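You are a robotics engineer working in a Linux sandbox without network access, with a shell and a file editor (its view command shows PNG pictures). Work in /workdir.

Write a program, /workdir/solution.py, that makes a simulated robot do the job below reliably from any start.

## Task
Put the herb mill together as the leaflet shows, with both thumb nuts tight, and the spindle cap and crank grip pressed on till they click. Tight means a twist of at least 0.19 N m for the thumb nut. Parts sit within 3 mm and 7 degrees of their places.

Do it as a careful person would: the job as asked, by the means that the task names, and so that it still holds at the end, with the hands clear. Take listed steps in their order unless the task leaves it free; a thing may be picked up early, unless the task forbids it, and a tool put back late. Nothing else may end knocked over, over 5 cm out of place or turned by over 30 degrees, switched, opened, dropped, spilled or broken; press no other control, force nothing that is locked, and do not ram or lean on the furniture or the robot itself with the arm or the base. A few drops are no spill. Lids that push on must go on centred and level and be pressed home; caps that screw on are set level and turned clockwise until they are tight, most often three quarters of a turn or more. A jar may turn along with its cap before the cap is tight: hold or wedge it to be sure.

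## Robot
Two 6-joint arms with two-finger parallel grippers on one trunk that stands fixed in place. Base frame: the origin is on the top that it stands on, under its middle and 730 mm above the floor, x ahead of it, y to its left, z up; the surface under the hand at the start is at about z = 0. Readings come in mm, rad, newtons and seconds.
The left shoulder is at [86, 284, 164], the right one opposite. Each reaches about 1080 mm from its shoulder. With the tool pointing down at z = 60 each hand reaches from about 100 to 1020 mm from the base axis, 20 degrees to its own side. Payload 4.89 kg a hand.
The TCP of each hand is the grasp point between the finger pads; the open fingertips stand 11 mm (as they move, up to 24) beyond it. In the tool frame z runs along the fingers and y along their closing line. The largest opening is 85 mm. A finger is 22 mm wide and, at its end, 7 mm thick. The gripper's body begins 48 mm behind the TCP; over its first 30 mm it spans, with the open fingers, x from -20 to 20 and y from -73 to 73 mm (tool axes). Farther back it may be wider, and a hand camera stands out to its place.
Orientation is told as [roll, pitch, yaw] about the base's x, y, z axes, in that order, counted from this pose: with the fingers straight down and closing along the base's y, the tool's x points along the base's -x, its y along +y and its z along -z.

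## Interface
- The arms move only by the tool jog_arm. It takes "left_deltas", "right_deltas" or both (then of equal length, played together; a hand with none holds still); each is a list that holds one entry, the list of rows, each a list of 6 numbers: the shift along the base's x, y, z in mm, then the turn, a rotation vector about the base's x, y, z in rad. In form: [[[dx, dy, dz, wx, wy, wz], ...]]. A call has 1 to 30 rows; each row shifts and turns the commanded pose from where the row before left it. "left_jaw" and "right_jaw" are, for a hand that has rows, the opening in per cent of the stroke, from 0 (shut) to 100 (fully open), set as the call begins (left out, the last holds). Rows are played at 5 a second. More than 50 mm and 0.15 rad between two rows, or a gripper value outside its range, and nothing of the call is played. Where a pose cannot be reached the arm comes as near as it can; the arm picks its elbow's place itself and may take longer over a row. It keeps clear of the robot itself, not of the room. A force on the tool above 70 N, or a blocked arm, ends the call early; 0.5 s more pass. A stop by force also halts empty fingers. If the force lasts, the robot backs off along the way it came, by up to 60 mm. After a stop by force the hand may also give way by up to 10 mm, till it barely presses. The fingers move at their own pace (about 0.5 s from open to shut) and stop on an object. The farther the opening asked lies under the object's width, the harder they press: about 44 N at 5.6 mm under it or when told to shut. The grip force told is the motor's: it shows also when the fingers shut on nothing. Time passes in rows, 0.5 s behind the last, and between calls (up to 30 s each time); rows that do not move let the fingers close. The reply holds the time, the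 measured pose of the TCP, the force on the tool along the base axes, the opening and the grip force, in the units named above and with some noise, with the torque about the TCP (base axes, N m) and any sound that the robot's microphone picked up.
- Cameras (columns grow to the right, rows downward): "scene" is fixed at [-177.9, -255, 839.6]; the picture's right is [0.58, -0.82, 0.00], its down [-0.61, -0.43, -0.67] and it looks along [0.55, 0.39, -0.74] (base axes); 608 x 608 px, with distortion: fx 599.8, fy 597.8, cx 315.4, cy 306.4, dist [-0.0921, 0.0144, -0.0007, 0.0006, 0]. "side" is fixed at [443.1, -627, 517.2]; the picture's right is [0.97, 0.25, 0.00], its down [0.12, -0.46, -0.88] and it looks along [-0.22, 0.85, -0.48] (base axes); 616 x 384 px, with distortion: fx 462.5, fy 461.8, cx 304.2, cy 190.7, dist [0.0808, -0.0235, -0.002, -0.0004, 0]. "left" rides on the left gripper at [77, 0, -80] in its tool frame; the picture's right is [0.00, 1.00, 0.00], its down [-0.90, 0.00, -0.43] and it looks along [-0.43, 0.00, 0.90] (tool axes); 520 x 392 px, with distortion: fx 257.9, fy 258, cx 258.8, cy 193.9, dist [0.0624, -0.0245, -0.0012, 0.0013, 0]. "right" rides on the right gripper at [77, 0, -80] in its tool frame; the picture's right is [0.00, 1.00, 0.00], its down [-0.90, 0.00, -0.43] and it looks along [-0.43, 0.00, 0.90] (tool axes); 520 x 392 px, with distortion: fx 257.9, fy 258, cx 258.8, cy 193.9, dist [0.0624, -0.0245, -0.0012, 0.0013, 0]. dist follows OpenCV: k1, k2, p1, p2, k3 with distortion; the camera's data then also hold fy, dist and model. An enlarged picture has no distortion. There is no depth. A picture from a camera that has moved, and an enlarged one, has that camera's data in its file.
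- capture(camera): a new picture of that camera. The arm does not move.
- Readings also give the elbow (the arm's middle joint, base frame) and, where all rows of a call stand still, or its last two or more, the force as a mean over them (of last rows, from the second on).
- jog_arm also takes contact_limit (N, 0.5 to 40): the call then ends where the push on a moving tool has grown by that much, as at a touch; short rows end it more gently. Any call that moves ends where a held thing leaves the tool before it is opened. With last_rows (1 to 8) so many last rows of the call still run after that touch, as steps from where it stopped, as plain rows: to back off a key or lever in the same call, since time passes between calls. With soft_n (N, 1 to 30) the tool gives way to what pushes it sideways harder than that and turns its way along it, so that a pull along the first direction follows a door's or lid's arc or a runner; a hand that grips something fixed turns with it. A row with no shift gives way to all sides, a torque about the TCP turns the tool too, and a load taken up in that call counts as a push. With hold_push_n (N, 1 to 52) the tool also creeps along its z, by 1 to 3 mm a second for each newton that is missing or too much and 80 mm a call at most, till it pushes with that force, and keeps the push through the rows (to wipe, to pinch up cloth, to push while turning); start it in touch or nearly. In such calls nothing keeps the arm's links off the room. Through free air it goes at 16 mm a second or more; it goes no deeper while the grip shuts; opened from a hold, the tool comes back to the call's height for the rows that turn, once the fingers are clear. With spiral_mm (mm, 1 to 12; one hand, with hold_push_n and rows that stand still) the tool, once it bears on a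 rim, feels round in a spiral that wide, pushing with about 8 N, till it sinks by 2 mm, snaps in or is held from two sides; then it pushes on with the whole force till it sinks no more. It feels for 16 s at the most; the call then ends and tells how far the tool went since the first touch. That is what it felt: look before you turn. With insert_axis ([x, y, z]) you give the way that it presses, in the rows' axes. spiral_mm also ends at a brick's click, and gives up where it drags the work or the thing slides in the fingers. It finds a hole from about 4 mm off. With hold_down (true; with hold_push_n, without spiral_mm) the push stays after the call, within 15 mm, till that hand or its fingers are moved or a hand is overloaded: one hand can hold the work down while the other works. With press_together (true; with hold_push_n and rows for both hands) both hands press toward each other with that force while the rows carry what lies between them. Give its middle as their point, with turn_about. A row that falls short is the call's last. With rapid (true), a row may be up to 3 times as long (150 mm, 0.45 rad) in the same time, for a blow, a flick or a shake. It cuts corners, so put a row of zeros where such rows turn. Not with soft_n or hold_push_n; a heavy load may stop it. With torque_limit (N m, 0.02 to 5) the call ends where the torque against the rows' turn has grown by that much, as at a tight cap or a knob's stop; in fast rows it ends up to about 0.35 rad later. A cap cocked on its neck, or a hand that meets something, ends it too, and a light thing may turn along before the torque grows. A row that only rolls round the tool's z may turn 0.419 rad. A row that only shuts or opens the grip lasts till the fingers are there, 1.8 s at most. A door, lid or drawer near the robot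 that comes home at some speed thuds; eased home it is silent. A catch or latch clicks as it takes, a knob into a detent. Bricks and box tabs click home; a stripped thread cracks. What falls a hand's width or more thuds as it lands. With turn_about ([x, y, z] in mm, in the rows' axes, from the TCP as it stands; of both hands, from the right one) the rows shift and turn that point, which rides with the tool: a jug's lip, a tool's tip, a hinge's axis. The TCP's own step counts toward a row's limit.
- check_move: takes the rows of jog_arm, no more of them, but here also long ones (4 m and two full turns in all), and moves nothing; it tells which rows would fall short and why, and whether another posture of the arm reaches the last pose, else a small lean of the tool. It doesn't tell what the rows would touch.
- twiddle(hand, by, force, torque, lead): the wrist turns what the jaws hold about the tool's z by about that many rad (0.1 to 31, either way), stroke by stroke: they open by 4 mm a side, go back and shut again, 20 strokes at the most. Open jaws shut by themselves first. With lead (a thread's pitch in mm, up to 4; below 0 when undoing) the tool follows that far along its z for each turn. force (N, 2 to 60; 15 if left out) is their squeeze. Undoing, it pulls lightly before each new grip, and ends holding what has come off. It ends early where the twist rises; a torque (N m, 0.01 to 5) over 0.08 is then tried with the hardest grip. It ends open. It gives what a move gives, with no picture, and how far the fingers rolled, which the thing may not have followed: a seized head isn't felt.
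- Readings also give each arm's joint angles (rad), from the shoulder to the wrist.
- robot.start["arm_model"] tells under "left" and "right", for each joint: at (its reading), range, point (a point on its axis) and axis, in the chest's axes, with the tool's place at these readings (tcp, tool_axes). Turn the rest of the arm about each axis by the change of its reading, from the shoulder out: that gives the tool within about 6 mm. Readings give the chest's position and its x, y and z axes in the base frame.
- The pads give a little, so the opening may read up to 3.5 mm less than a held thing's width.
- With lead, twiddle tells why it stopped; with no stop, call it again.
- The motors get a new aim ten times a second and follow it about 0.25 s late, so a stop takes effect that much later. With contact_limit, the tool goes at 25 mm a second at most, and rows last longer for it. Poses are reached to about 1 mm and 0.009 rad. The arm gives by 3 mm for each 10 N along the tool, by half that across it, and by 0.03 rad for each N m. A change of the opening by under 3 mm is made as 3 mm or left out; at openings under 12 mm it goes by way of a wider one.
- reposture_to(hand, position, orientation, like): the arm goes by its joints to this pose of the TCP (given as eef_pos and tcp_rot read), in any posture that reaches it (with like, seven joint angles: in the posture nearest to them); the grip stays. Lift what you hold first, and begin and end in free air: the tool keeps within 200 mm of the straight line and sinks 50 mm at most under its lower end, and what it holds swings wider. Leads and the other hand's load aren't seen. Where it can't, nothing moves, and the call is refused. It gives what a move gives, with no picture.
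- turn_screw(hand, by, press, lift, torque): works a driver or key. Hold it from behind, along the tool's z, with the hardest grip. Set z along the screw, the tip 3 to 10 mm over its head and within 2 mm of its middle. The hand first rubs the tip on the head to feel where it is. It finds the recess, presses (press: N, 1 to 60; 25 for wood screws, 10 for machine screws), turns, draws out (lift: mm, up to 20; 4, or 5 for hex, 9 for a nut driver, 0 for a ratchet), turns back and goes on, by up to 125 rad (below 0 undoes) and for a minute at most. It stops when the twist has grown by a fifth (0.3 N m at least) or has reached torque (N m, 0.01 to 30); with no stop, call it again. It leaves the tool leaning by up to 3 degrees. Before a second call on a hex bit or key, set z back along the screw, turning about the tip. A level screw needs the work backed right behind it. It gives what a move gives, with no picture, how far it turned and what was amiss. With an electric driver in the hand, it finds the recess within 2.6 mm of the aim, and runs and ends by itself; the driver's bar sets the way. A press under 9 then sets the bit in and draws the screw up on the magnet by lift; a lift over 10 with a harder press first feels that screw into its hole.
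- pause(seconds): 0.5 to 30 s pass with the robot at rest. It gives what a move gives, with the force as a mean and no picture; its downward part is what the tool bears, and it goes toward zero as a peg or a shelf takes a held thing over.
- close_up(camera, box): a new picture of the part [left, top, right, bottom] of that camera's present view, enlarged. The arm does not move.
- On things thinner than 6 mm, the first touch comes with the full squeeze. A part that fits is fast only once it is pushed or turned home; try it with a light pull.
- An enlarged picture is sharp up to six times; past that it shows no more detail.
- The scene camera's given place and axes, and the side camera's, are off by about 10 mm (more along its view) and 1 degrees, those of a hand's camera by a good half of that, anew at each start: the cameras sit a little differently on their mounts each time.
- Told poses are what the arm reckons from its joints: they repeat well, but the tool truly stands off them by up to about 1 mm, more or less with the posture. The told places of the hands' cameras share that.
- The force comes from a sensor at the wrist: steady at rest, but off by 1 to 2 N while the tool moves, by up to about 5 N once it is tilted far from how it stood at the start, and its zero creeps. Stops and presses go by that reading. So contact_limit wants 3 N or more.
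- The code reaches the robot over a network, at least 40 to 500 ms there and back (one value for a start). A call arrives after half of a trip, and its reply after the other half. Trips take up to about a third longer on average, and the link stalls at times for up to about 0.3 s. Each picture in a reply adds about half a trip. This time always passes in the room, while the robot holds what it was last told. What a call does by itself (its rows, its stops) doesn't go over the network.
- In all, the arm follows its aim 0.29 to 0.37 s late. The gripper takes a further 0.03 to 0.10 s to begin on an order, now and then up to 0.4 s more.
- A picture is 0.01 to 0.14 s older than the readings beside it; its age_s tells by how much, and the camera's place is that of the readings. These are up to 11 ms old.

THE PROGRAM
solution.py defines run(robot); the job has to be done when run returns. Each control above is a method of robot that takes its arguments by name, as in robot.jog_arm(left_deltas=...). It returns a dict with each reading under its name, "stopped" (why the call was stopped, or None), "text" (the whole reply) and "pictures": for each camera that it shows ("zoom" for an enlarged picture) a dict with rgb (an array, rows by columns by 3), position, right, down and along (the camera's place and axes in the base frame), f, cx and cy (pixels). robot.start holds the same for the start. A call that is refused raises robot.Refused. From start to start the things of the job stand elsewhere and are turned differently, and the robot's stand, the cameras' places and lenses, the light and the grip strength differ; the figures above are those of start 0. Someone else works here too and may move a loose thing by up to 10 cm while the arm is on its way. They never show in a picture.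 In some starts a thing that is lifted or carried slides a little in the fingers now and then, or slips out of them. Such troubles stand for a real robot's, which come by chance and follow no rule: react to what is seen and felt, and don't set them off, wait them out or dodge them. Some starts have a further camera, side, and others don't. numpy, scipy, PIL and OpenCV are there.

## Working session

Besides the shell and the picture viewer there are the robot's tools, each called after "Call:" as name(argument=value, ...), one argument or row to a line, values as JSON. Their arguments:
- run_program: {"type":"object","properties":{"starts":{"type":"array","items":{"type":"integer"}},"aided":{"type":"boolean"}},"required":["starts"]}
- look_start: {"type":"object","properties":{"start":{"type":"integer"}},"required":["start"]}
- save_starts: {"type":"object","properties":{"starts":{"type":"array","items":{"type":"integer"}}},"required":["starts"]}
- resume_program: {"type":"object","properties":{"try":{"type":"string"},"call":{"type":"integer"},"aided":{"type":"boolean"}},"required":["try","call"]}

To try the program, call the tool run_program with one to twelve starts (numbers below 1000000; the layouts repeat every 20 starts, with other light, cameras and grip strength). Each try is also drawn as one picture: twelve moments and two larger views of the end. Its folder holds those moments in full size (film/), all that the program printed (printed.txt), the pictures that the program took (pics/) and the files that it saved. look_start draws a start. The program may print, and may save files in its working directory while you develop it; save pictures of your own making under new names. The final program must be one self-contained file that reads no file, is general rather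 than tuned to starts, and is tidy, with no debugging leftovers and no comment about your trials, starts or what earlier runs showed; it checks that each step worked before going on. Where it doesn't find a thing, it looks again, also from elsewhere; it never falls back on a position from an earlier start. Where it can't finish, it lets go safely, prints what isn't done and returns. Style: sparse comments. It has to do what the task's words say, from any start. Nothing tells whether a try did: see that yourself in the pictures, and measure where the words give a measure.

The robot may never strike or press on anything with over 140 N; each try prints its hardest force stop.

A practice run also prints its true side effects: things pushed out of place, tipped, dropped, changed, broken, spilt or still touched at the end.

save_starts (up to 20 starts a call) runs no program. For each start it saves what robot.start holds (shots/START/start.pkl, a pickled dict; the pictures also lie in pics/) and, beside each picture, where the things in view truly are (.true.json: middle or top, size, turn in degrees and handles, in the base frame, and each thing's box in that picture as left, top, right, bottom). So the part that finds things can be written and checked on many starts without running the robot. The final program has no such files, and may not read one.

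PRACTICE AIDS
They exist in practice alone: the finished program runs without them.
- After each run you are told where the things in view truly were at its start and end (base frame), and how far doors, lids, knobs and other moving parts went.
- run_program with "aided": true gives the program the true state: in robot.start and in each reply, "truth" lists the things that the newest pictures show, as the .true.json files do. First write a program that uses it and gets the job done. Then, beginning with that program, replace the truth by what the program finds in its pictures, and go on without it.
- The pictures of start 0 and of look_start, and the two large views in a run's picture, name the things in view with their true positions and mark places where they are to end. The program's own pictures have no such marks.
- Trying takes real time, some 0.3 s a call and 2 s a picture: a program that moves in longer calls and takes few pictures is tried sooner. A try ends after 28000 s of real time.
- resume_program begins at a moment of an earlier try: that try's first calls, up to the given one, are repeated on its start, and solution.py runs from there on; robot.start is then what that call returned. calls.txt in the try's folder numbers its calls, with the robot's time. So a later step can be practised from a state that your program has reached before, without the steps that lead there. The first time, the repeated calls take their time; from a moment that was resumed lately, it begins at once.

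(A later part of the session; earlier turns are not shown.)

```bash
cd /workdir; cat src/a_geom* src/b_shapes* src/d_room*
```

```text
"""Assembles the herb mill. Lengths are in mm; poses are 4 x 4 matrices in the base frame."""
from contextlib import contextmanager, suppress
from functools import cached_property, partial
from itertools import islice, product
from typing import NamedTuple

import cv2
import numpy as np
from scipy.spatial.transform import Rotation

# ---------------------------------------------------------------- geometry

EX, EY, EZ = np.eye(3)
DOWN = np.diag([-1.0, 1.0, -1.0])
CORNERS = np.array([(x, y, z) for x in (-1, 1) for y in (-1, 1) for z in (-1, 1)], float)


def rot(vector):
    return Rotation.from_rotvec(vector).as_matrix()


def rotvec(matrix):
    return Rotation.from_matrix(matrix[:3, :3]).as_rotvec()


def frame(position=(0, 0, 0), matrix=np.eye(3)):
    pose = np.eye(4)
    pose[:3, :3], pose[:3, 3] = matrix, position
    return pose


def shift(x=0.0, y=0.0, z=0.0):
    return frame((x, y, z))


def turn(degrees, axis=EZ):
    return frame(matrix=rot(np.radians(degrees) * axis))


def flat(x, y, yaw=0.0, z=0.0):
    return shift(x, y, z) @ turn(yaw)


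def raised(pose, height):
    return shift(z=height) @ pose


def inv(pose):
    return frame(-pose[:3, :3].T @ pose[:3, 3], pose[:3, :3].T)


def apply(pose, points):
    return np.asarray(points, float) @ pose[:3, :3].T + pose[:3, 3]


def yaw_of(pose):
    return np.degrees(np.arctan2(pose[1, 0] - pose[0, 1], pose[0, 0] + pose[1, 1]))


def tilt_of(pose):
    return np.degrees(np.arccos(np.clip(pose[2, 2], -1, 1)))


def wrap(angle, period=360.0):
    return (angle + period / 2) % period - period / 2


def norm(vectors):
    return np.linalg.norm(vectors, axis=-1)


def unit(vectors):
    return vectors / np.maximum(norm(vectors), 1e-9)[..., None]


def spokes(count):
    angles = np.arange(count) * 2 * np.pi / count
    return np.c_[np.cos(angles), np.sin(angles), np.zeros(count)]


# ---------------------------------------------------------------- what things look like


class Shape:
    """A thing's visible edges, and the convex solids that hide edges and that the arms avoid."""

    def __init__(self, spacing=2.0):
        self.spacing = spacing
        self.points, self.tangents = np.zeros((0, 3)), np.zeros((0, 3))
        self.solids, self.cones, self.blocks, self.rims = [], [], [], []

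    def add(self, points, tangents):
        self.points = np.r_[self.points, points]
        self.tangents = np.r_[self.tangents, np.broadcast_to(tangents, points.shape)]
        return self

    def line(self, start, end, least=3):
        start, end = np.array(start, float), np.array(end, float)
        count = max(least, int(norm(end - start) / self.spacing))
        share = 0.04 + 0.92 * (np.arange(count)[:, None] + 0.5) / count
        return self.add(start + share * (end - start), unit(end - start))

    def polygon(self, corners, z):
        for start, end in zip(corners, corners[1:] + corners[:1]):
            self.line((*start, z), (*end, z))
        return self

    def rectangle(self, half_x, y0, y1, z):
        return self.polygon([(-half_x, y0), (half_x, y0), (half_x, y1), (-half_x, y1)], z)

    def circle(self, radius, z, x=0.0):
        self.rims.append((radius, z, x))
        out = spokes(max(17, int(2 * np.pi * radius / self.spacing)))
        return self.add(out * radius + (x, 0, z), np.cross(EZ, out))

    def fluted(self, radius, z, flutes, depth, phase):
        self.rims.append((radius, z, 0.0))
        out = spokes(7 * flutes)
        wave = flutes * (np.arctan2(out[:, 1:2], out[:, :1]) - np.radians(phase))
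        along = np.cross(EZ, out) - out * flutes * depth * np.sin(wave)
        return self.add(out * radius * (1 + depth * np.cos(wave)) + (0, 0, z), unit(along))

    def box(self, xs, ys, zs):
        low, high = np.sort(np.array([xs, ys, zs], float)).T
        self.solids.append((np.r_[np.eye(3), -np.eye(3)], np.r_[high, -low]))
        self.blocks.append([*(low + high) / 2, *(high - low) / 2, 0.0])
        return self

    def lathe(self, profile, x=0.0):
        """A turned body from (radius, height) pairs; its outline depends on the point of view."""
        out = spokes(20)
        for (r0, z0), (r1, z1) in zip(profile, profile[1:]):
            normals = unit(out - (r1 - r0) / (z1 - z0) * EZ)
            offsets = np.sum(normals * (out * r0 * 0.988 + (x, 0, z0)), 1)
            self.solids.append((np.r_[normals, [EZ, -EZ]], np.r_[offsets, z1 + 0.2, 0.2 - z0]))
            self.cones.append((x, r0, z0, r1, z1))
            self.blocks.append([x, 0, (z0 + z1) / 2, 0, 0, (z1 - z0) / 2, max(r0, r1)])
        return self

    def hides(self, points, eye):
        hidden = np.zeros(len(points), bool)
        for normals, offsets in self.solids:
            rate = (eye - points) @ normals.T
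            cut = (offsets - 0.35 - points @ normals.T) / np.where(rate == 0, 1e-12, rate)
            enter = np.where(rate < 0, cut, 0).max(1).clip(0)
            hidden |= enter < np.where(rate >= 0, cut, 1).min(1).clip(None, 1)
        return hidden

    def outline(self, eye):
        """Points and directions of the edges that can be seen from the eye."""
        edges = Shape(self.spacing).add(self.points, self.tangents)
        for x, r0, z0, r1, z1 in self.cones:
            dx, dy, dz = eye - (x, 0, z0)
            cosine = (r0 + (r1 - r0) / (z1 - z0) * dz) / max(np.hypot(dx, dy), 1e-6)
            if abs(cosine) < 0.85:
                for angle in np.arctan2(dy, dx) + np.array([-1, 1]) * np.arccos(cosine):
                    out = np.array([np.cos(angle), np.sin(angle), 0])
                    edges.line(out * r0 + (x, 0, z0), out * r1 + (x, 0, z1), 1)
        seen = ~self.hides(edges.points, eye)
        return edges.points[seen], edges.tangents[seen]

    @cached_property
    def height(self):
        return max(block[2] + block[5] for block in self.blocks)

    @cached_property
    def balls(self):
        """Spheres (x, y, z, radius) that roughly fill the shape."""
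        balls = []
        for *centre, hx, hy, hz, radius in self.blocks:
            half = np.array([hx + radius, hy + radius, hz])
            size = np.clip(half.min(), 3.0, 9.0)
            reach = np.maximum(half - size, 0)
            axes = [np.linspace(-r, r, int(np.ceil(r / 9)) + 1) for r in reach]
            grid = np.stack(np.meshgrid(*axes), -1).reshape(-1, 3)
            if radius:
                grid[:, :2] *= np.minimum(1, reach[0] / np.maximum(norm(grid[:, :2]), 1e-9))[:, None]
            balls.append(np.c_[grid + centre, np.full(len(grid), size)])
        return np.concatenate(balls)


STUD_X, STUD_TOP, PIN_X, PIN_TOP = 62.0, 104.0, 70.2, 19.0
BUSH_TOP, FRONT_Y, FLOOR_Z = 66.2, -44.8, 10.0
SPINDLE_LENGTH, SPINDLE_SHOULDER, SPINDLE_IN_STAND = 109.0, 88.2, 4.0
PAD_LENGTH = 37.6
LEAFLET_LEAN, LEAFLET_HALF, LEAFLET_TOP = np.radians(59.0), 216.0, 266.0


def fingertip(opening):
    """How far the fingertips stand beyond the TCP."""
    return np.sqrt(57.0 ** 2 - (opening / 2 - 6) ** 2) - 32.8


def pads_shape(opening):
    shape, tip = Shape(1.6), fingertip(opening)
    root = tip - PAD_LENGTH
    for side in (-1, 1):
        face, inner, outer = side * (opening / 2 + np.array([0, 1.57, 6.62]))
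        shape.line((-11.02, face, root), (-11.02, face, tip - 4.8)).line((-6.2, face, tip), (6.2, face, tip), 10)
        shape.line((11.02, inner, root), (11.02, inner, tip - 4.8))
        shape.line((11.02, outer, root), (11.02, outer, tip - 4.8))
        shape.line((11.02, inner, root), (11.02, outer, root), 7).line((11.02, face, root), (-11.02, face, root), 6)
        shape.line((9.42, face, tip - 1.23), (9.42, outer, tip - 1.23), 7)
    return shape


def fingers_shape(opening):
    shape, tip = Shape(), fingertip(opening)
    for side in (-1, 1):
        face = side * (opening / 2 - 0.3)
        shape.box((-11.8, 11.8), (face, face + side * 8), (tip - PAD_LENGTH, tip + 0.3))
        shape.box((-9, 9), (face, face + side * 16), (tip - PAD_LENGTH, tip - 3))
        shape.box((-19, 19), (face + side, face + side * 45), (-90, tip - PAD_LENGTH - 1))
    return shape


def housing_shape():
    shape = Shape(4.0).rectangle(74.75, -46.75, 46.75, 66).rectangle(80, -80, 55, 0).rectangle(79.8, -79.8, 54.8, 8)
    shape.box((-80, 80), (-80, 55), (0, 8)).box((-70, 70), (-44.7, 44.7), (0, 52))
    shape.box((-75, 75), (-47, 47), (52, 66))
    shape.spacing = 2.0
    shape.circle(25.9, 66).circle(9.03, BUSH_TOP).circle(5.5, BUSH_TOP)
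    for x in (-STUD_X, STUD_X):
        shape.circle(7.5, 90.1, x).lathe([(7.5, 66), (7.5, 90.1)], x).lathe([(3, 90.1), (3, STUD_TOP)], x)
    return shape


def drawer_shape():
    shape = Shape(3.0).rectangle(27.7, 0.6, 79, 31).rectangle(24.2, 3.9, 75.7, 31)
    shape.spacing = 2.0
    shape.rectangle(29.8, -7.4, 0, 38).rectangle(29.8, -7.4, 0, 0)
    for x in (-8, 8):
        shape.line((x, -25, 19), (x, -13.5, 19))
    shape.box((-27.7, 27.7), (0, 79), (0, 31)).box((-29.8, 29.8), (-7.4, 0), (0, 38))
    return shape.box((-6, 6), (-26, -7.4), (13, 25))


def spindle_shape():
    shape = Shape(3.0).lathe([(4, 0), (4, SPINDLE_SHOULDER)]).circle(4, SPINDLE_SHOULDER).circle(4, 0.5)
    shape.spacing = 0.5
    shape.rectangle(2.25, -2.25, 2.25, SPINDLE_LENGTH).rectangle(2.8, -2.8, 2.8, SPINDLE_LENGTH - 0.5)
    return shape.box((-2.8, 2.8), (-2.8, 2.8), (SPINDLE_SHOULDER, SPINDLE_LENGTH - 0.5))


def stand_shape():
    shape = Shape(2.5).rectangle(27.3, -27.3, 27.3, 30).rectangle(27.4, -27.4, 27.4, 0).circle(4.8, 30)
    return shape.box((-27.4, 27.4), (-27.4, 27.4), (0, 30))


def hopper_shape():
    corners = [(74, -13), (74, 13), (60.2, 26.9), (-60.2, 26.9)]
    corners += [(-x, -y) for x, y in corners]
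    shape = Shape(4.0).polygon(corners, 3.5).polygon(corners, 0)
    shape.box((-60, 60), (-26.9, 26.9), (0, 3.5)).box((-74, 74), (-13, 13), (0, 3.5))
    shape.spacing = 2.0
    shape.lathe([(21, 3.5), (30, 26), (30, 42)])
    for radius in (30, 26.95, 10.05, 4.65):
        shape.circle(radius, 42)
    for side in (-1, 1):
        shape.circle(4.1, 3.5, side * STUD_X)
        shape.line((side * 10, 4, 42), (side * 26, 4, 42)).line((side * 10, -4, 42), (side * 26, -4, 42))
    return shape


def crank_shape():
    bar = [(10, -6.8), (79, -6.8), (79, 6.8), (10, 6.8)]
    shape = Shape(2.5).polygon(bar, 4.8).polygon(bar, 0).box((9, 79), (-6.8, 6.8), (0, 4.8))
    shape.spacing = 1.5
    shape.circle(10.75, 11.9).circle(10.75, 0).lathe([(10.75, 0), (10.75, 11.9)]).rectangle(3.3, -3.3, 3.3, 11.9)
    return shape.lathe([(3, 4.8), (3, PIN_TOP - 1)], PIN_X).circle(2.05, PIN_TOP, PIN_X)


def cone_shape():
    shape = Shape(1.5).lathe([(15.2, 0), (15.2, 8), (8.4, 20)])
    for radius, z in ((15.46, 0), (15.46, 8), (8.63, 20), (4.26, 20)):
        shape.fluted(radius, z, 12, 0.038, -0.66 * z)
    return shape


def leaflet_shape():
    """The card's border and ruled lines; its origin is the middle of its lower edge."""
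    shape, up = Shape(7.0), np.array([np.cos(LEAFLET_LEAN), 0, np.sin(LEAFLET_LEAN)])
    for height in (0, 93, 178, 263, 300):
        shape.line(height * up - 205 * EY, height * up + 205 * EY)
    for y in (-210, -100.5, 0, 100.5, 210):
        shape.line(y * EY, y * EY + 263 * up)
    return shape


def turned(profile, rims, spacing=1.5):
    shape = Shape(spacing).lathe(profile)
    for radius, z in rims:
        shape.circle(radius, z)
    return shape


SHAPES = {
    "housing": housing_shape(),
    "drawer": drawer_shape(),
    "stand": stand_shape(),
    "packet": Shape(2.5).rectangle(21, -35, 35, 20).rectangle(21, -35, 35, 0).box((-21, 21), (-35, 35), (0, 20)),
    "mill": Shape().box((-80, 80), (-80, 55), (0, 66)).box((-85, 85), (-30, 30), (66, 173)),
    "way": Shape().box((-46, 46), (-165, -45), (0, 60)),
    "mount": Shape().lathe([(52, 0), (52, 45), (38, 46), (38, 92)]).box((-115, 72), (-28, 28), (90, 114)),
    "spindle": spindle_shape(),
    "spring": turned([(7.4, 1), (7.4, 11)], [(7.4, 10.5), (5.4, 10.5), (7.4, 1)], 1.0),
    "cone": cone_shape(),
    "ring": turned([(25, 0), (25, 30)], [(25, 30), (19.45, 30), (25, 0)], 2.0),
    "hopper": hopper_shape(),
    "nut": turned([(9, 0), (9, 7.5), (12.3, 7.9), (12.3, 22)], [(12.3, 22), (3.45, 22), (12.3, 7.9)], 1.2),
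    "crank": crank_shape(),
    "cap": turned([(10, 0), (10, 12), (7, 15)], [(10, 0), (10, 12), (7, 15)], 1.2),
    "grip": turned([(9, 0), (13, 16), (13, 25), (11, 29), (6, 31)], [(9, 0), (13, 16), (13, 25), (11, 29)]),
}


# ---------------------------------------------------------------- the room and what the arms must avoid

UPPER_ARM, FOREARM, WRIST_OFFSET, WRIST_LINK, TOOL_LENGTH = 425.0, 392.0, 134.0, 100.0, 242.0


class Thing:
    def __init__(self, kind, pose, known=True):
        self.kind, self.shape, self.pose = kind, SHAPES[kind], pose
        self.known, self.fitted, self.fast = known, False, False

    def gaps(self, points):
        blocks = np.array(self.shape.blocks)
        out = np.abs(apply(inv(self.pose), points)[:, None] - blocks[:, :3]) - blocks[:, 3:6]
        aside = norm(np.maximum(out[..., :2], 0)) + np.minimum(out[..., :2].max(-1), 0) - blocks[:, 6]
        both = np.stack([aside, out[..., 2]], -1)
        return (norm(np.maximum(both, 0)) + np.minimum(both.max(-1), 0)).min(1)


def string(start, end, radius, count):
    """Spheres in a row; start and end may be stacks of points."""
    share = np.linspace(0, 1, count)[:, None]
    centres = np.asarray(start, float)[..., None, :] * (1 - share) + np.asarray(end, float)[..., None, :] * share
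    return np.concatenate([centres, np.full((*centres.shape[:-1], 1), radius)], -1)


def gaps_between(balls, others):
    apart = np.sum(balls[..., :3] ** 2, -1)[..., None] + np.sum(others[..., :3] ** 2, -1)[..., None, :]
    apart -= 2 * balls[..., :3] @ others[..., :3].swapaxes(-1, -2)
    return (np.sqrt(np.maximum(apart, 0)) - balls[..., 3:] - others[..., None, :, 3]).min((-1, -2))


def placed(poses, balls):
    centres = balls[:, :3] @ poses[..., :3, :3].swapaxes(-1, -2) + poses[..., None, :3, 3]
    return np.concatenate([centres, np.broadcast_to(balls[:, 3:], (*centres.shape[:-1], 1))], -1)


def lowest(balls):
    return (balls[..., 2] - balls[..., 3]).min(-1)


def hand_balls(opening):
    tip, face = fingertip(opening), opening / 2
    balls = [(0, 0, -100, 41), (0, 0, -130, 42), (79, 0, -88, 23), (52, 0, -104, 20), (-44, 0, -94, 23),
             (-44, 0, -118, 23)]
    for side in (-1, 1):
        for x in (-1, 1):
            balls += [(6 * x, side * (face + 3.3), tip - 5.5, 5), (5 * x, side * (face + 6), tip - 14, 7),
                      (5 * x, side * (face + 6), tip - 27, 8), (11 * x, side * (face + 9), tip - 45, 9),
                      (11 * x, side * (face / 2 + 11), tip / 2 - 61, 9)]
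        knuckle, elbow = np.array([0, side * (face + 24), tip - 50]), np.array([0, side * 59, -66 - face / 2])
        balls += [(*knuckle, 11), (*(knuckle + elbow) / 2, 12), (*elbow, 13), (0, side * 30, -82, 20)]
    return np.array(balls, float)


MOUNTING, POLE = Thing("mount", np.eye(4)), string((-10, 0, 130), (-270, 0, 850), 30, 28)


class Room:
    def __init__(self):
        self.left_wall, self.far_wall, self.leaflet, self.things = None, None, None, []

    def fixed_gaps(self, balls):
        """Distances of spheres from the walls, the leaflet and the trunk, least for each pose."""
        centres, radii = balls[..., :3], balls[..., 3]
        x, y, z = np.moveaxis(apply(inv(self.leaflet), centres), -1, 0)
        face = np.maximum(z * np.cos(LEAFLET_LEAN) - x * np.sin(LEAFLET_LEAN), z - LEAFLET_TOP)
        beside = np.abs(y) - LEAFLET_HALF
        gaps = np.min([np.where((face > 0) & (beside > 0), np.hypot(face, beside), np.maximum(face, beside)),
                       self.left_wall - centres[..., 1], self.far_wall - centres[..., 0]], 0)
        near = norm(centres - (0, 0, 80)) < 220
        gaps[near] = np.minimum(gaps[near], MOUNTING.gaps(centres[near]))
        return np.minimum((gaps - radii).min(-1), gaps_between(balls, POLE))

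    def thing_gaps(self, balls, skip=()):
        gaps = np.full(balls.shape[:-1], 100.0)
        low = balls[..., 2] - balls[..., 3] < 230
        for thing in self.things:
            near = low & (norm(balls[..., :2] - thing.pose[:2, 3]) < 160 + balls[..., 3])
            if thing.known and thing not in skip and near.any():
                gaps[near] = np.minimum(gaps[near], thing.gaps(balls[near][:, :3]) - balls[near][:, 3])
        return gaps.min(-1)

    @contextmanager
    def supposing(self, things):
        """Plans for a while as if these were the things on the table."""
        actual, self.things = self.things, things
        try:
            yield
        finally:
            self.things = actual


class Arm:
    """Closed-form kinematics; the left arm is worked as the mirror image of the right one."""

    def __init__(self, shoulder):
        self.shoulder = np.array(shoulder, float)
        self.mirror = np.array([1, -np.sign(shoulder[1]), 1])

    def solve(self, poses):
        """For a stack of tool poses: link spheres, slack to the limits (mm), and the unwrapped yaw."""
        tool_x, tool_z = poses[:, :3, 0] * self.mirror, poses[:, :3, 2] * self.mirror
        wrist = (poses[:, :3, 3] - self.shoulder) * self.mirror - TOOL_LENGTH * tool_z
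        radius = np.maximum(norm(wrist[:, :2]), WRIST_OFFSET)
        swing = np.arctan2(wrist[:, 1], wrist[:, 0]) - np.arcsin(WRIST_OFFSET / radius)
        out = np.c_[np.cos(swing), np.sin(swing), 0 * swing]
        side = np.cross(EZ, out)
        link = unit(np.cross(tool_z, side))
        knee = wrist - WRIST_LINK * link - WRIST_OFFSET * side
        ahead, span = np.sum(knee * out, 1), norm(knee)
        lean = np.arctan2(ahead, knee[:, 2]) - np.arccos(
            np.clip((UPPER_ARM ** 2 + span ** 2 - FOREARM ** 2) / (2 * UPPER_ARM * span), -1, 1))
        elbow = UPPER_ARM * (np.sin(lean)[:, None] * out + np.cos(lean)[:, None] * EZ)
        roll = np.arctan2(np.sum(np.cross(tool_x, link) * tool_z, 1), -np.sum(tool_x * link, 1))
        origin = 0 * wrist
        links = np.concatenate([
            string(origin - 130 * EZ, origin, 66, 4), string(60 * side, 150 * side, 66, 3),
            string(138 * side + 0.15 * elbow, 138 * side + elbow, 52, 9),
            string(elbow + 150 * side, elbow + 10 * side, 64, 4),
            string(elbow + 7 * side, knee + 7 * side, 44, 10), string(knee - 18 * side, knee + 134 * side, 50, 4),
            string(wrist - 120 * link, wrist, 46, 3), string(wrist - 25 * tool_z, wrist + 75 * tool_z, 48, 3)], 1)
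        slack = np.min([radius - 165, 805 - span, span - 158, 500 * (2.95 - np.abs(roll)), 500 * (lean + 1.5),
                        300 * (norm(np.cross(tool_z, side)) - 0.35), gaps_between(links[:, -6:], links[:, :14])], 0)
        links[..., :3] = links[..., :3] * self.mirror + self.shoulder
        return links, slack, np.degrees(swing - roll) * self.mirror[1]


def tool_pose(position, yaw, pitch=0.0):
    """Fingers down; a positive pitch leans the hand away from its camera's side."""
    return frame(position) @ turn(yaw) @ turn(pitch, EY) @ frame(matrix=DOWN)
```

```bash
cd /workdir; cat src/c_vision* src/e_hand*
```

```text
# ---------------------------------------------------------------- fitting shapes to pictures


class View:
    """An undistorted picture, its camera's pose, and what may block its sight, the fingers first."""

    def __init__(self, picture, pose, blockers=()):
        self.rgb, self.pose, self.blockers = picture["rgb"], pose, list(blockers)
        self.focal, self.centre = picture["f"], np.array([picture["cx"], picture["cy"]])
        self.size = np.array(self.rgb.shape[1::-1])
        self.image = cv2.GaussianBlur(self.rgb.astype(np.float32), (0, 0), 0.9)
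        self.field, self.grain = edge_field(self.image)
        self.blurred = {0: self.field}

    def pixels(self, points):
        local = apply(inv(self.pose), points)
        return local[..., :2] / np.maximum(local[..., 2:], 1.0) * self.focal + self.centre

    def inside(self, pixels, border=3):
        return np.all((pixels > border) & (pixels < self.size - 1 - border), -1)

    def blocked(self, points):
        hidden = np.zeros(len(points), bool)
        for pose, shape in self.blockers:
            hidden |= shape.hides(apply(inv(pose), points), apply(inv(pose), self.pose[:3, 3]))
        return hidden

    @cached_property
    def clear(self):
        """A mask of the picture that is 0 where the fingers are."""
        pose, fingers = self.blockers[0]
        mask = np.ones(self.rgb.shape[:2], np.float32)
        for *centre, hx, hy, hz, _ in fingers.blocks:
            corners = apply(pose, centre + CORNERS * (hx, hy, hz))
            cv2.fillConvexPoly(mask, cv2.convexHull(self.pixels(corners).astype(np.int32)), 0)
        return mask

    def edges(self, shape, pose):
        points, tangents = shape.outline(apply(inv(pose), self.pose[:3, 3]))
        placed = apply(pose, points)
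        seen = self.inside(self.pixels(placed)) & ~self.blocked(placed)
        return points[seen], tangents[seen]

    def trace(self, points, tangents, poses):
        """Pixels and edge directions for a stack of poses."""
        local = inv(self.pose) @ poses
        at = points @ local[..., :3, :3].swapaxes(-1, -2) + local[..., None, :3, 3]
        along = tangents @ local[..., :3, :3].swapaxes(-1, -2)
        ray = at[..., :2] / np.maximum(at[..., 2:], 1.0)
        return ray * self.focal + self.centre, unit(along[..., :2] - ray * along[..., 2:])

    def agreement(self, points, tangents, poses, blur=0):
        """Per pose and point: 1 where the picture has an edge that runs the same way."""
        if blur not in self.blurred:
            self.blurred[blur] = cv2.GaussianBlur(self.field, (0, 0), blur)
        pixels, along = self.trace(points, tangents, poses)
        at = np.clip(np.rint(pixels), 0, self.size - 1).astype(int)
        field = self.blurred[blur][at[..., 1], at[..., 0]]
        ax, ay = along[..., 0], along[..., 1]
        return (field[..., 0] * (ay * ay - ax * ax) - field[..., 1] * 2 * ax * ay) * self.inside(pixels)

    def nearest_edges(self, points, tangents, pose, reach):
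        """Lines (normal, offset) of the picture's edges next to the points, and which were found."""
        pixels, along = self.trace(points, tangents, pose)
        normals = np.c_[-along[:, 1], along[:, 0]]
        steps = np.arange(-reach - 1.0, reach + 1.1, 0.5)
        profile = 0.0
        for aside in (-1.5, 0.0, 1.5):
            at = (pixels + aside * along)[:, None] + normals[:, None] * steps[:, None]
            profile += cv2.remap(self.image, at.astype(np.float32), None, cv2.INTER_LINEAR,
                                 borderMode=cv2.BORDER_REPLICATE) / 3
        slope = norm(profile[:, 2:] - profile[:, :-2])
        before, peak, after, steps = slope[:, :-2], slope[:, 1:-1], slope[:, 2:], steps[2:-2]
        merit = np.sqrt(peak) * np.exp(-(steps / reach) ** 2)
        merit *= (peak >= after) & (peak > before) & (peak > 0.8 * self.grain)
        best = np.arange(len(points)), merit.argmax(1)
        bend = np.minimum(before[best] - 2 * peak[best] + after[best], -1e-6)
        offsets = steps[best[1]] + 0.25 * (before[best] - after[best]) / bend
        return normals, np.sum(pixels * normals, 1) + offsets, merit[best] > 0


def edge_field(image, grain=None):
    """Edge direction as a doubled angle, with a length that saturates above the picture's grain."""
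    gx, gy = (cv2.Sobel(image, cv2.CV_32F, *order, scale=1 / 8) for order in ((1, 0), (0, 1)))
    xx, yy, xy = (gx * gx).sum(2), (gy * gy).sum(2), (gx * gy).sum(2)
    grain = grain or max(2.2 * float(np.sqrt(np.percentile((xx + yy)[::3, ::3], 35))), 1.5)
    return np.dstack([xx - yy, 2 * xy]) / (xx + yy + grain ** 2)[..., None], grain


def nudged(pose, sixes, axes):
    """The pose, shifted (mm) and turned (degrees) along and about the given axes by each row of six."""
    moves = np.tile(np.eye(4), (len(sixes), 1, 1))
    moves[:, :3, :3], moves[:, :3, 3] = rot(np.radians(sixes[:, 3:])), sixes[:, :3]
    return axes @ moves @ inv(axes) @ pose


def search(shape, views, guess, spans, axes):
    """Coarse-to-fine search for the best-matching poses within the spans (mm and degrees)."""
    sights = [(view, *view.edges(shape, guess)) for view in views]
    sights = [(view, p[::1 + len(p) // 260], t[::1 + len(p) // 260]) for view, p, t in sights if len(p)]
    if not sights:
        return np.zeros((1, 6))
    probes = nudged(guess, np.r_[np.zeros((1, 6)), np.eye(6)], axes)
    traces = [view.trace(p, t, probes)[0] for view, p, t in sights]
    gain = np.max([norm(trace[1:] - trace[0]).mean(1) for trace in traces], 0) + 1e-6
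    cell = 2
    while np.prod(2 * np.rint(spans * gain / cell) + 1) > 5000:
        cell *= 2
    counts = np.rint(spans * gain / cell)
    grid = np.stack(np.meshgrid(*[np.arange(-n, n + 1) for n in counts]), -1).reshape(-1, 6) * cell / gain
    around = np.stack(np.meshgrid(*[[-1, 0, 1] if span else [0] for span in spans]), -1).reshape(-1, 6)
    while True:
        poses = nudged(guess, grid, axes)
        score = sum(view.agreement(p, t, poses, 0.55 * cell if cell > 1 else 0).sum(1) for view, p, t in sights)
        best = []
        for index in np.argsort(-score)[:400]:
            if all(np.abs((grid[index] - other) * gain).max() > 1.5 * cell for other in best):
                best.append(grid[index])
                if len(best) == (3 if cell == 1 else min(24, 2500 // len(around))):
                    break
        if cell == 1:
            return np.array(best)
        cell //= 2
        grid = (np.array(best)[:, None] + around * cell / gain).reshape(-1, 6)
        grid = grid[np.all(np.abs(grid) <= spans + 2 * cell / gain, 1)]


def refine(shape, views, guess, six, sigmas, axes):
    """Robust least squares on the nearest edges; sigmas say how far each freedom may stray."""
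    free = np.flatnonzero(sigmas)
    six = six.copy()
    for reach in (3.0, 2.5, 2.0, 2.0):
        pose, sights = nudged(guess, six[None], axes)[0], []
        for view in views:
            points, tangents = view.edges(shape, pose)
            if len(points):
                normals, offsets, found = view.nearest_edges(points, tangents, pose, reach)
                sights.append((view, points[found], tangents[found], normals[found], offsets[found]))
        for _ in range(3 if sights else 0):
            poses = nudged(guess, np.r_[[six], six + 0.01 * np.eye(6)[free]], axes)
            errors = np.hstack([np.sum(view.trace(p, t, poses)[0] * n, -1) - d for view, p, t, n, d in sights])
            slopes, weights = (errors[1:] - errors[0]) / 0.01, 0.3 / (1 + (errors[0] * 3 / reach) ** 2)
            prior = sigmas[free] ** -2.0
            six[free] -= np.linalg.solve((slopes * weights) @ slopes.T + np.diag(prior),
                                         (slopes * weights) @ errors[0] + prior * six[free])
    return nudged(guess, six[None], axes)[0]


def match(shape, views, pose):
    """How well the pictures bear out the shape at this pose: about 0 for not at all, 1 at best."""
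    scores = np.concatenate([view.agreement(*view.edges(shape, pose), pose) for view in views])
    return float(scores.sum() / max(len(scores), 25))


def locate(shape, views, guess, spans, sigmas=None, axes=None):
    """The best pose near the guess, and its match."""
    spans, axes = np.array(spans, float), guess if axes is None else axes
    sigmas = spans if sigmas is None else np.array(sigmas, float)
    poses = [refine(shape, views, guess, six, sigmas, axes) for six in search(shape, views, guess, spans, axes)]
    scores = [match(shape, views, pose) for pose in poses]
    return poses[int(np.argmax(scores))], max(scores)


# ---------------------------------------------------------------- moving a hand and looking with it

FLIP = frame(matrix=DOWN)
MOUNT = shift(77, 0, -80) @ turn(-25.51, EY) @ turn(90)
PICTURE, STROKE, PALM = np.array([520.0, 392.0]), 85.0, 48.0
CRUISE, RISES = 55.0, (0, 14, 30, 55, 80, 110, 145, 190)
STANCES = [(0, 0), (20, 0), (35, 0), (0, 0.25), (20, 0.25), (0, 0.5), (45, -0.25), (55, -0.5)]  # pitch, slant
HUBS = list(product((230, 330, 430), range(-300, 301, 100), (130, 240)))


class Failed(Exception):
    """A step did not work."""


class NoWay(Failed):
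    """The arm cannot get there."""


def told_pose(picture):
    axes = np.c_[picture["right"], picture["down"], picture["along"]]
    return frame(picture["position"], Rotation.from_matrix(axes).as_matrix())


def rows_between(poses):
    return [np.r_[b[:3, 3] - a[:3, 3], rotvec(b @ inv(a))].tolist() for a, b in zip(poses, poses[1:])]


def camera_at(position, yaw, pitch=0.0):
    """The tool pose that puts the hand's camera at this position."""
    return tool_pose(position, yaw, pitch) @ shift(*-MOUNT[:3, 3])


def around(shape, pose, margin):
    """Points that enclose the shape at the pose, with a margin."""
    points = apply(pose, shape.points[::3])
    return (points[:, None] + margin * np.r_[np.eye(3), -np.eye(3)]).reshape(-1, 3)


class Hand:
    def __init__(self, robot, side, room):
        self.robot, self.side, self.room, self.other = robot, side, room, None
        self.arm = Arm(np.add(robot.start["arm_model"][side]["point"][0], robot.start["chest position"]))
        self.lens = robot.start["pictures"][side]
        self.mount, self.bias = MOUNT, np.zeros(3)
        self.load, self.grasp, self.grip, self.snapped = None, None, None, False
        self.read(robot.start)
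        self.home, self.aim, self.rests = self.pose, self.pose, 3

    def read(self, reply):
        self.reply = reply
        self.pose = frame(reply[self.side + "_eef_pos"],
                          Rotation.from_euler("xyz", reply[self.side + "_tcp_rot"]).as_matrix() @ DOWN)
        self.opening = float(np.clip(reply[self.side + "_gripper_width"], 0, STROKE))
        self.snapped |= "snap" in reply["text"]
        if self.load:
            self.load.pose = self.pose @ self.grasp

    @property
    def yaw(self):
        return yaw_of(self.aim @ FLIP)

    @property
    def carried(self):
        return (self.load, self.grasp) if self.load else None

    def lose_aim(self):
        self.aim, self.rests = self.pose, 0

    def play(self, poses, opening=None, **options):
        """Runs through the poses, one row each; returns why it stopped early, if it did."""
        if opening is not None:
            options[self.side + "_jaw"] = float(np.clip(100 * opening / STROKE, 0, 100))
        for first in range(0, len(poses), 30):
            stretch = [self.aim, *poses[first:first + 30]]
            self.read(self.robot.jog_arm(**{self.side + "_deltas": [rows_between(stretch)]}, **options))
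            self.aim, stopped = stretch[-1], self.reply["stopped"]
            if stopped and "row's line" in stopped:
                way = unit(self.aim[:3, 3] - stretch[0][:3, 3])
                self.aim = shift(*way * (way @ (self.pose - self.aim)[:3, 3])) @ self.aim
            elif stopped or "hold_push_n" in options or "out of reach" in self.reply["text"]:
                self.lose_aim()
            if self.load and (self.opening < self.grip.width - 4.5 or "left the tool" in (stopped or "")):
                part, self.load = self.load, None
                part.known = False
                raise Failed(f"the {part.kind} slipped out of the fingers")
            if stopped:
                return stopped
        return None

    def rest(self):
        """In free air the tool scatters about its commanded pose, so the mean of its stops tells that pose."""
        self.rests += 1
        gain = max(1 / self.rests, 0.15)
        self.aim = frame(self.aim[:3, 3] + gain * (self.pose - self.aim)[:3, 3],
                         rot(gain * rotvec(self.pose @ inv(self.aim))) @ self.aim[:3, :3])

    def line(self, start, end, step=35.0):
        """Poses after start up to end, turning the way that the wrist's range allows."""
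        first, last = yaw_of(start @ FLIP), yaw_of(end @ FLIP)
        swing = wrap(last - first)
        swing += 360 * np.round((np.diff(self.arm.solve(np.array([start, end]))[2])[0] - swing) / 360)
        lean, way = rotvec(turn(-last) @ end @ inv(start) @ turn(first)), end[:3, 3] - start[:3, 3]
        count = int(np.ceil(max(norm(way) / step, (np.radians(abs(swing)) + norm(lean)) / 0.14, 1)))
        share = np.arange(1, count + 1)[:, None] / count
        poses = np.tile(np.eye(4), (count, 1, 1))
        poses[:, :3, :3] = rot(np.radians(first + share * swing) * EZ) @ rot(share * lean)
        poses[:, :3, :3] = poses[:, :3, :3] @ (turn(-first) @ start)[:3, :3]
        poses[:, :3, 3] = start[:3, 3] + share * way
        return poses

    def move(self, pose, step=35.0, still=0, opening=None, **options):
        return self.play([*self.line(self.aim, pose, step), *[pose] * still], opening, **options)

    def set_opening(self, opening):
        self.play([self.aim] * 2, opening)

    def let_go(self, extra=12.0):
        self.load = None
        self.set_opening(self.opening + extra)

    def balls(self):
        return np.r_[self.arm.solve(self.pose[None])[0][0], placed(self.pose, hand_balls(self.opening))]

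    def slack(self, poses, opening, load=None, skip=(), margin=12.0):
        """Per pose, the mm to spare over the arm's limits and the margins kept from everything."""
        poses = np.array(poses)
        links, limits, _ = self.arm.solve(poses)
        hand = placed(poses, hand_balls(opening))
        gaps = [limits, gaps_between(hand, links[:, :30]) - 5, 100 * (lowest(hand) + 1), lowest(links[:, 16:]) - 8,
                self.room.thing_gaps(links[:, 4:], skip) - 4]
        if load:
            hand = np.concatenate([hand, placed(poses @ load[1], load[0].shape.balls)], 1)
            skip = (*skip, load[0])
        moving = np.concatenate([links[:, 4:], hand], 1)
        gaps += [self.room.fixed_gaps(moving) - 6, gaps_between(moving, self.other.balls()) - 15,
                 gaps_between(hand, links[:, :4]) - 12, self.room.thing_gaps(hand, skip) - margin]
        return np.min(gaps, 0)

    def route(self, goal, opening, margin):
        """The easiest free way: straight up, across (by a hub if need be) and straight down; or None."""
        start, load = self.aim, self.carried
        slack = partial(self.slack, opening=opening, load=load, margin=margin)
        floor, room = slack([start, goal], margin=0).clip(None, 0)
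        if room < 0:
            return None
        columns = []
        for end, other in ((start, goal), (goal, start)):
            heights = np.unique([*RISES, max((other - end)[2, 3], 0)])
            column = np.array([raised(end, height) for height in heights])
            reached = np.minimum.accumulate(slack(column, margin=0)) >= floor - 1
            columns.append(list(column[reached & (slack(column) >= floor - 1)]))
        midway = self.line(start, goal)
        hubs = np.array([frame(hub, midway[len(midway) // 2][:3, :3]) for hub in HUBS])
        hubs, checked = list(hubs[slack(hubs) > 15]), {}
        body = np.r_[hand_balls(opening), placed(load[1], load[0].shape.balls)] if load else hand_balls(opening)
        cruise = CRUISE * (norm((goal - start)[:2, 3]) > 100)
        too_low = {id(pose): max(cruise - lowest(placed(pose, body)), 0) for pose in sum(columns, hubs)}

        def effort(way):
            length = norm(np.diff([pose[:3, 3] for pose in way], axis=0)).sum()
            return length + sum(60 + 12 * too_low[id(pose)] for pose in way[1:-1])

        def is_free(a, b, leaving):
            if (id(a), id(b)) not in checked:
                across = np.r_[[a], self.line(a, b)]
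                least = np.minimum(floor - 1 + 2 * np.arange(len(across)), 0) * leaving
                checked[id(a), id(b)] = (np.abs(np.diff(self.arm.solve(across)[2])).max() < 60
                                         and np.all(slack(across) >= least))
            return checked[id(a), id(b)]

        ways = [[start, up, *via, down, goal] for up, down in product(*columns) for via in [(), *zip(hubs)]]
        for way in sorted(ways, key=effort)[:600]:
            if all(is_free(a, b, a is way[1]) for a, b in zip(way[1:-2], way[2:-1])):
                legs = [[*self.line(a, b), b] for a, b in zip(way, way[1:]) if np.abs(a - b).max() > 1e-3]
                return [pose for leg in legs for pose in leg] or [goal]
        return None

    def way_to(self, goal, opening, beyond=()):
        """A route from here that the robot itself also accepts, the poses beyond it included."""
        path = self.route(goal, opening, 12) or self.route(goal, opening, 5)
        if path:
            coarse = [self.aim, *path[::-(1 + len(path) // 27)][::-1], *beyond]
            if "fall short" not in self.robot.check_move(**{self.side + "_deltas": [rows_between(coarse)]})["text"]:
                return path
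        return None

    def follow(self, path, opening=None):
        stopped = self.play([*path, path[-1]], opening)
        if stopped or norm((self.pose - path[-1])[:3, 3]) > 8:
            self.lose_aim()
            raise Failed(f"the {self.side} hand did not get through")
        self.rest()

    def travel(self, poses, opening=None):
        """Travels to the first of the poses that has room about it and a free way to it; returns its index."""
        width, tries = self.opening if opening is None else opening, 0
        for first in range(0, len(poses), 40):
            for index in first + np.flatnonzero(self.slack(poses[first:first + 40], width, self.carried, margin=2) > 0):
                path, tries = self.way_to(poses[index], width), tries + 1
                if path:
                    self.follow(path, opening)
                    return index
                if tries == 40:
                    break
        raise NoWay(f"the {self.side} hand has no free way")

    def settle(self, goal):
        """Comes to a pose in free air as closely as the joints' steps allow."""
        for _ in range(3):
            if self.rests > 2 and norm((self.pose - goal)[:3, 3]) < 0.65 and norm(rotvec(self.pose @ inv(goal))) < 0.006:
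                break
            self.move(goal, 12.0, still=1)
            self.rest()

    def rise(self, least=0.0):
        """Goes straight up until hand and load are clear of everything on the table."""
        heights = np.arange(least, 160, 8.0)
        poses = np.array([raised(self.aim, height) for height in heights])
        if self.load:
            balls = placed(poses, np.r_[hand_balls(self.opening), placed(self.grasp, self.load.shape.balls)])
        else:
            balls = placed(poses, np.concatenate([hand_balls(width) for width in np.linspace(0, STROKE, 5)]))
        clear = (self.room.thing_gaps(balls, (self.load,)) > 6) & (lowest(balls) > 20)
        if self.move(poses[np.argmax(clear) if clear.any() else -1], 15.0, still=1):
            raise Failed(f"the {self.side} hand is held back")
        self.rest()

    def free_roll(self, way, opening, skip):
        """By how many degrees the hand can roll where it stands, anticlockwise (1) or clockwise (-1)."""
        poses = [self.aim @ turn(-way * angle) for angle in range(10, 350, 10)]
        return 10 * int(np.argmax(self.slack(poses, opening, skip=skip, margin=3) < 0))

    def zoom(self, box):
        return self.robot.close_up(camera=self.side, box=[float(edge) for edge in box])["pictures"]["zoom"]

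    def calibrate(self):
        """Finds how the camera truly sits on the hand, from where it sees the open finger pads."""
        self.play([self.aim] * 3, STROKE)
        pads = np.eye(4)
        for box, span in (((0, 0, *PICTURE), 28), ((70, 170, 450, 392), 2)):
            picture = self.zoom(box)
            pads, quality = locate(pads_shape(85.2), [View(picture, MOUNT)], pads, [span, span, span, 0, 0, 0],
                                   [12, 12, 12, 2, 2, 2])
        self.mount = inv(pads) @ MOUNT
        self.bias = self.pose[:3, 3] - (told_pose(picture) @ inv(MOUNT))[:3, 3]
        return quality

    def view(self, box, skip=()):
        """An enlarged view; all known things but the skipped ones may block it."""
        picture = self.zoom(box)
        tool = shift(*self.bias) @ told_pose(picture) @ inv(MOUNT)
        blockers = [(thing.pose, thing.shape) for thing in self.room.things if thing.known and thing not in skip]
        return View(picture, tool @ self.mount, [(tool, fingers_shape(self.opening)), *blockers])

    def panorama(self):
        """The whole field of view in four enlarged, overlapping views."""
        return [self.view(np.r_[PICTURE * (x, y), PICTURE * (x + 0.54, y + 0.54)]) for x in (0, 0.46) for y in (0, 0.46)]

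    def pixels(self, pose, points):
        local = apply(inv(pose @ self.mount), points)
        return local[:, :2] / np.maximum(local[:, 2:], 1) * self.lens["f"] + (self.lens["cx"], self.lens["cy"])

    def look(self, points, skip=()):
        """An enlarged view that takes in the points."""
        pixels = self.pixels(self.pose, points)
        half = PICTURE * np.clip((np.ptp(pixels, axis=0) / PICTURE).max(), 1 / 6, 1) / 2
        middle = np.clip((pixels.min(0) + pixels.max(0)) / 2, half, PICTURE - half)
        return self.view(np.r_[middle - half, middle + half], skip)

    def go_and_see(self, points, distance, slant=0.0, yaw=None, insist=1.0):
        """Takes the camera to where it sees the points, as near to the distance, slant and yaw as may be."""
        yaw = self.yaw if yaw is None else yaw
        top = np.r_[(points.min(0) + points.max(0))[:2] / 2, points[:, 2].max()]
        points, poses, efforts = points[::1 + len(points) // 60], [], []
        for further, (pitch, lean), swing in product((0, 45, 110), STANCES, range(-180, 180, 20)):
            eye = top + (distance + further) * (EZ - (slant + lean) * turn(yaw + swing)[:3, 0])
            pose = camera_at(eye, yaw + swing, pitch)
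            pixels = self.pixels(pose, points)
            unseen = np.any((pixels < 8) | (pixels > PICTURE - 8), 1)
            unseen |= (pixels[:, 1] > 250) & (np.abs(pixels[:, 0] - 260) > 95)
            efforts.append(further / 60 + 3 * abs(lean) + pitch / 40 + insist * abs(swing) / 150 + 12 * unseen.mean())
            poses.append(pose)
        room = self.slack(poses, self.opening if self.load else STROKE, self.carried, margin=0)
        self.travel(np.array(poses)[np.argsort(efforts - np.minimum(room, 16) / 3)], None if self.load else STROKE)
        self.play([self.aim])
```

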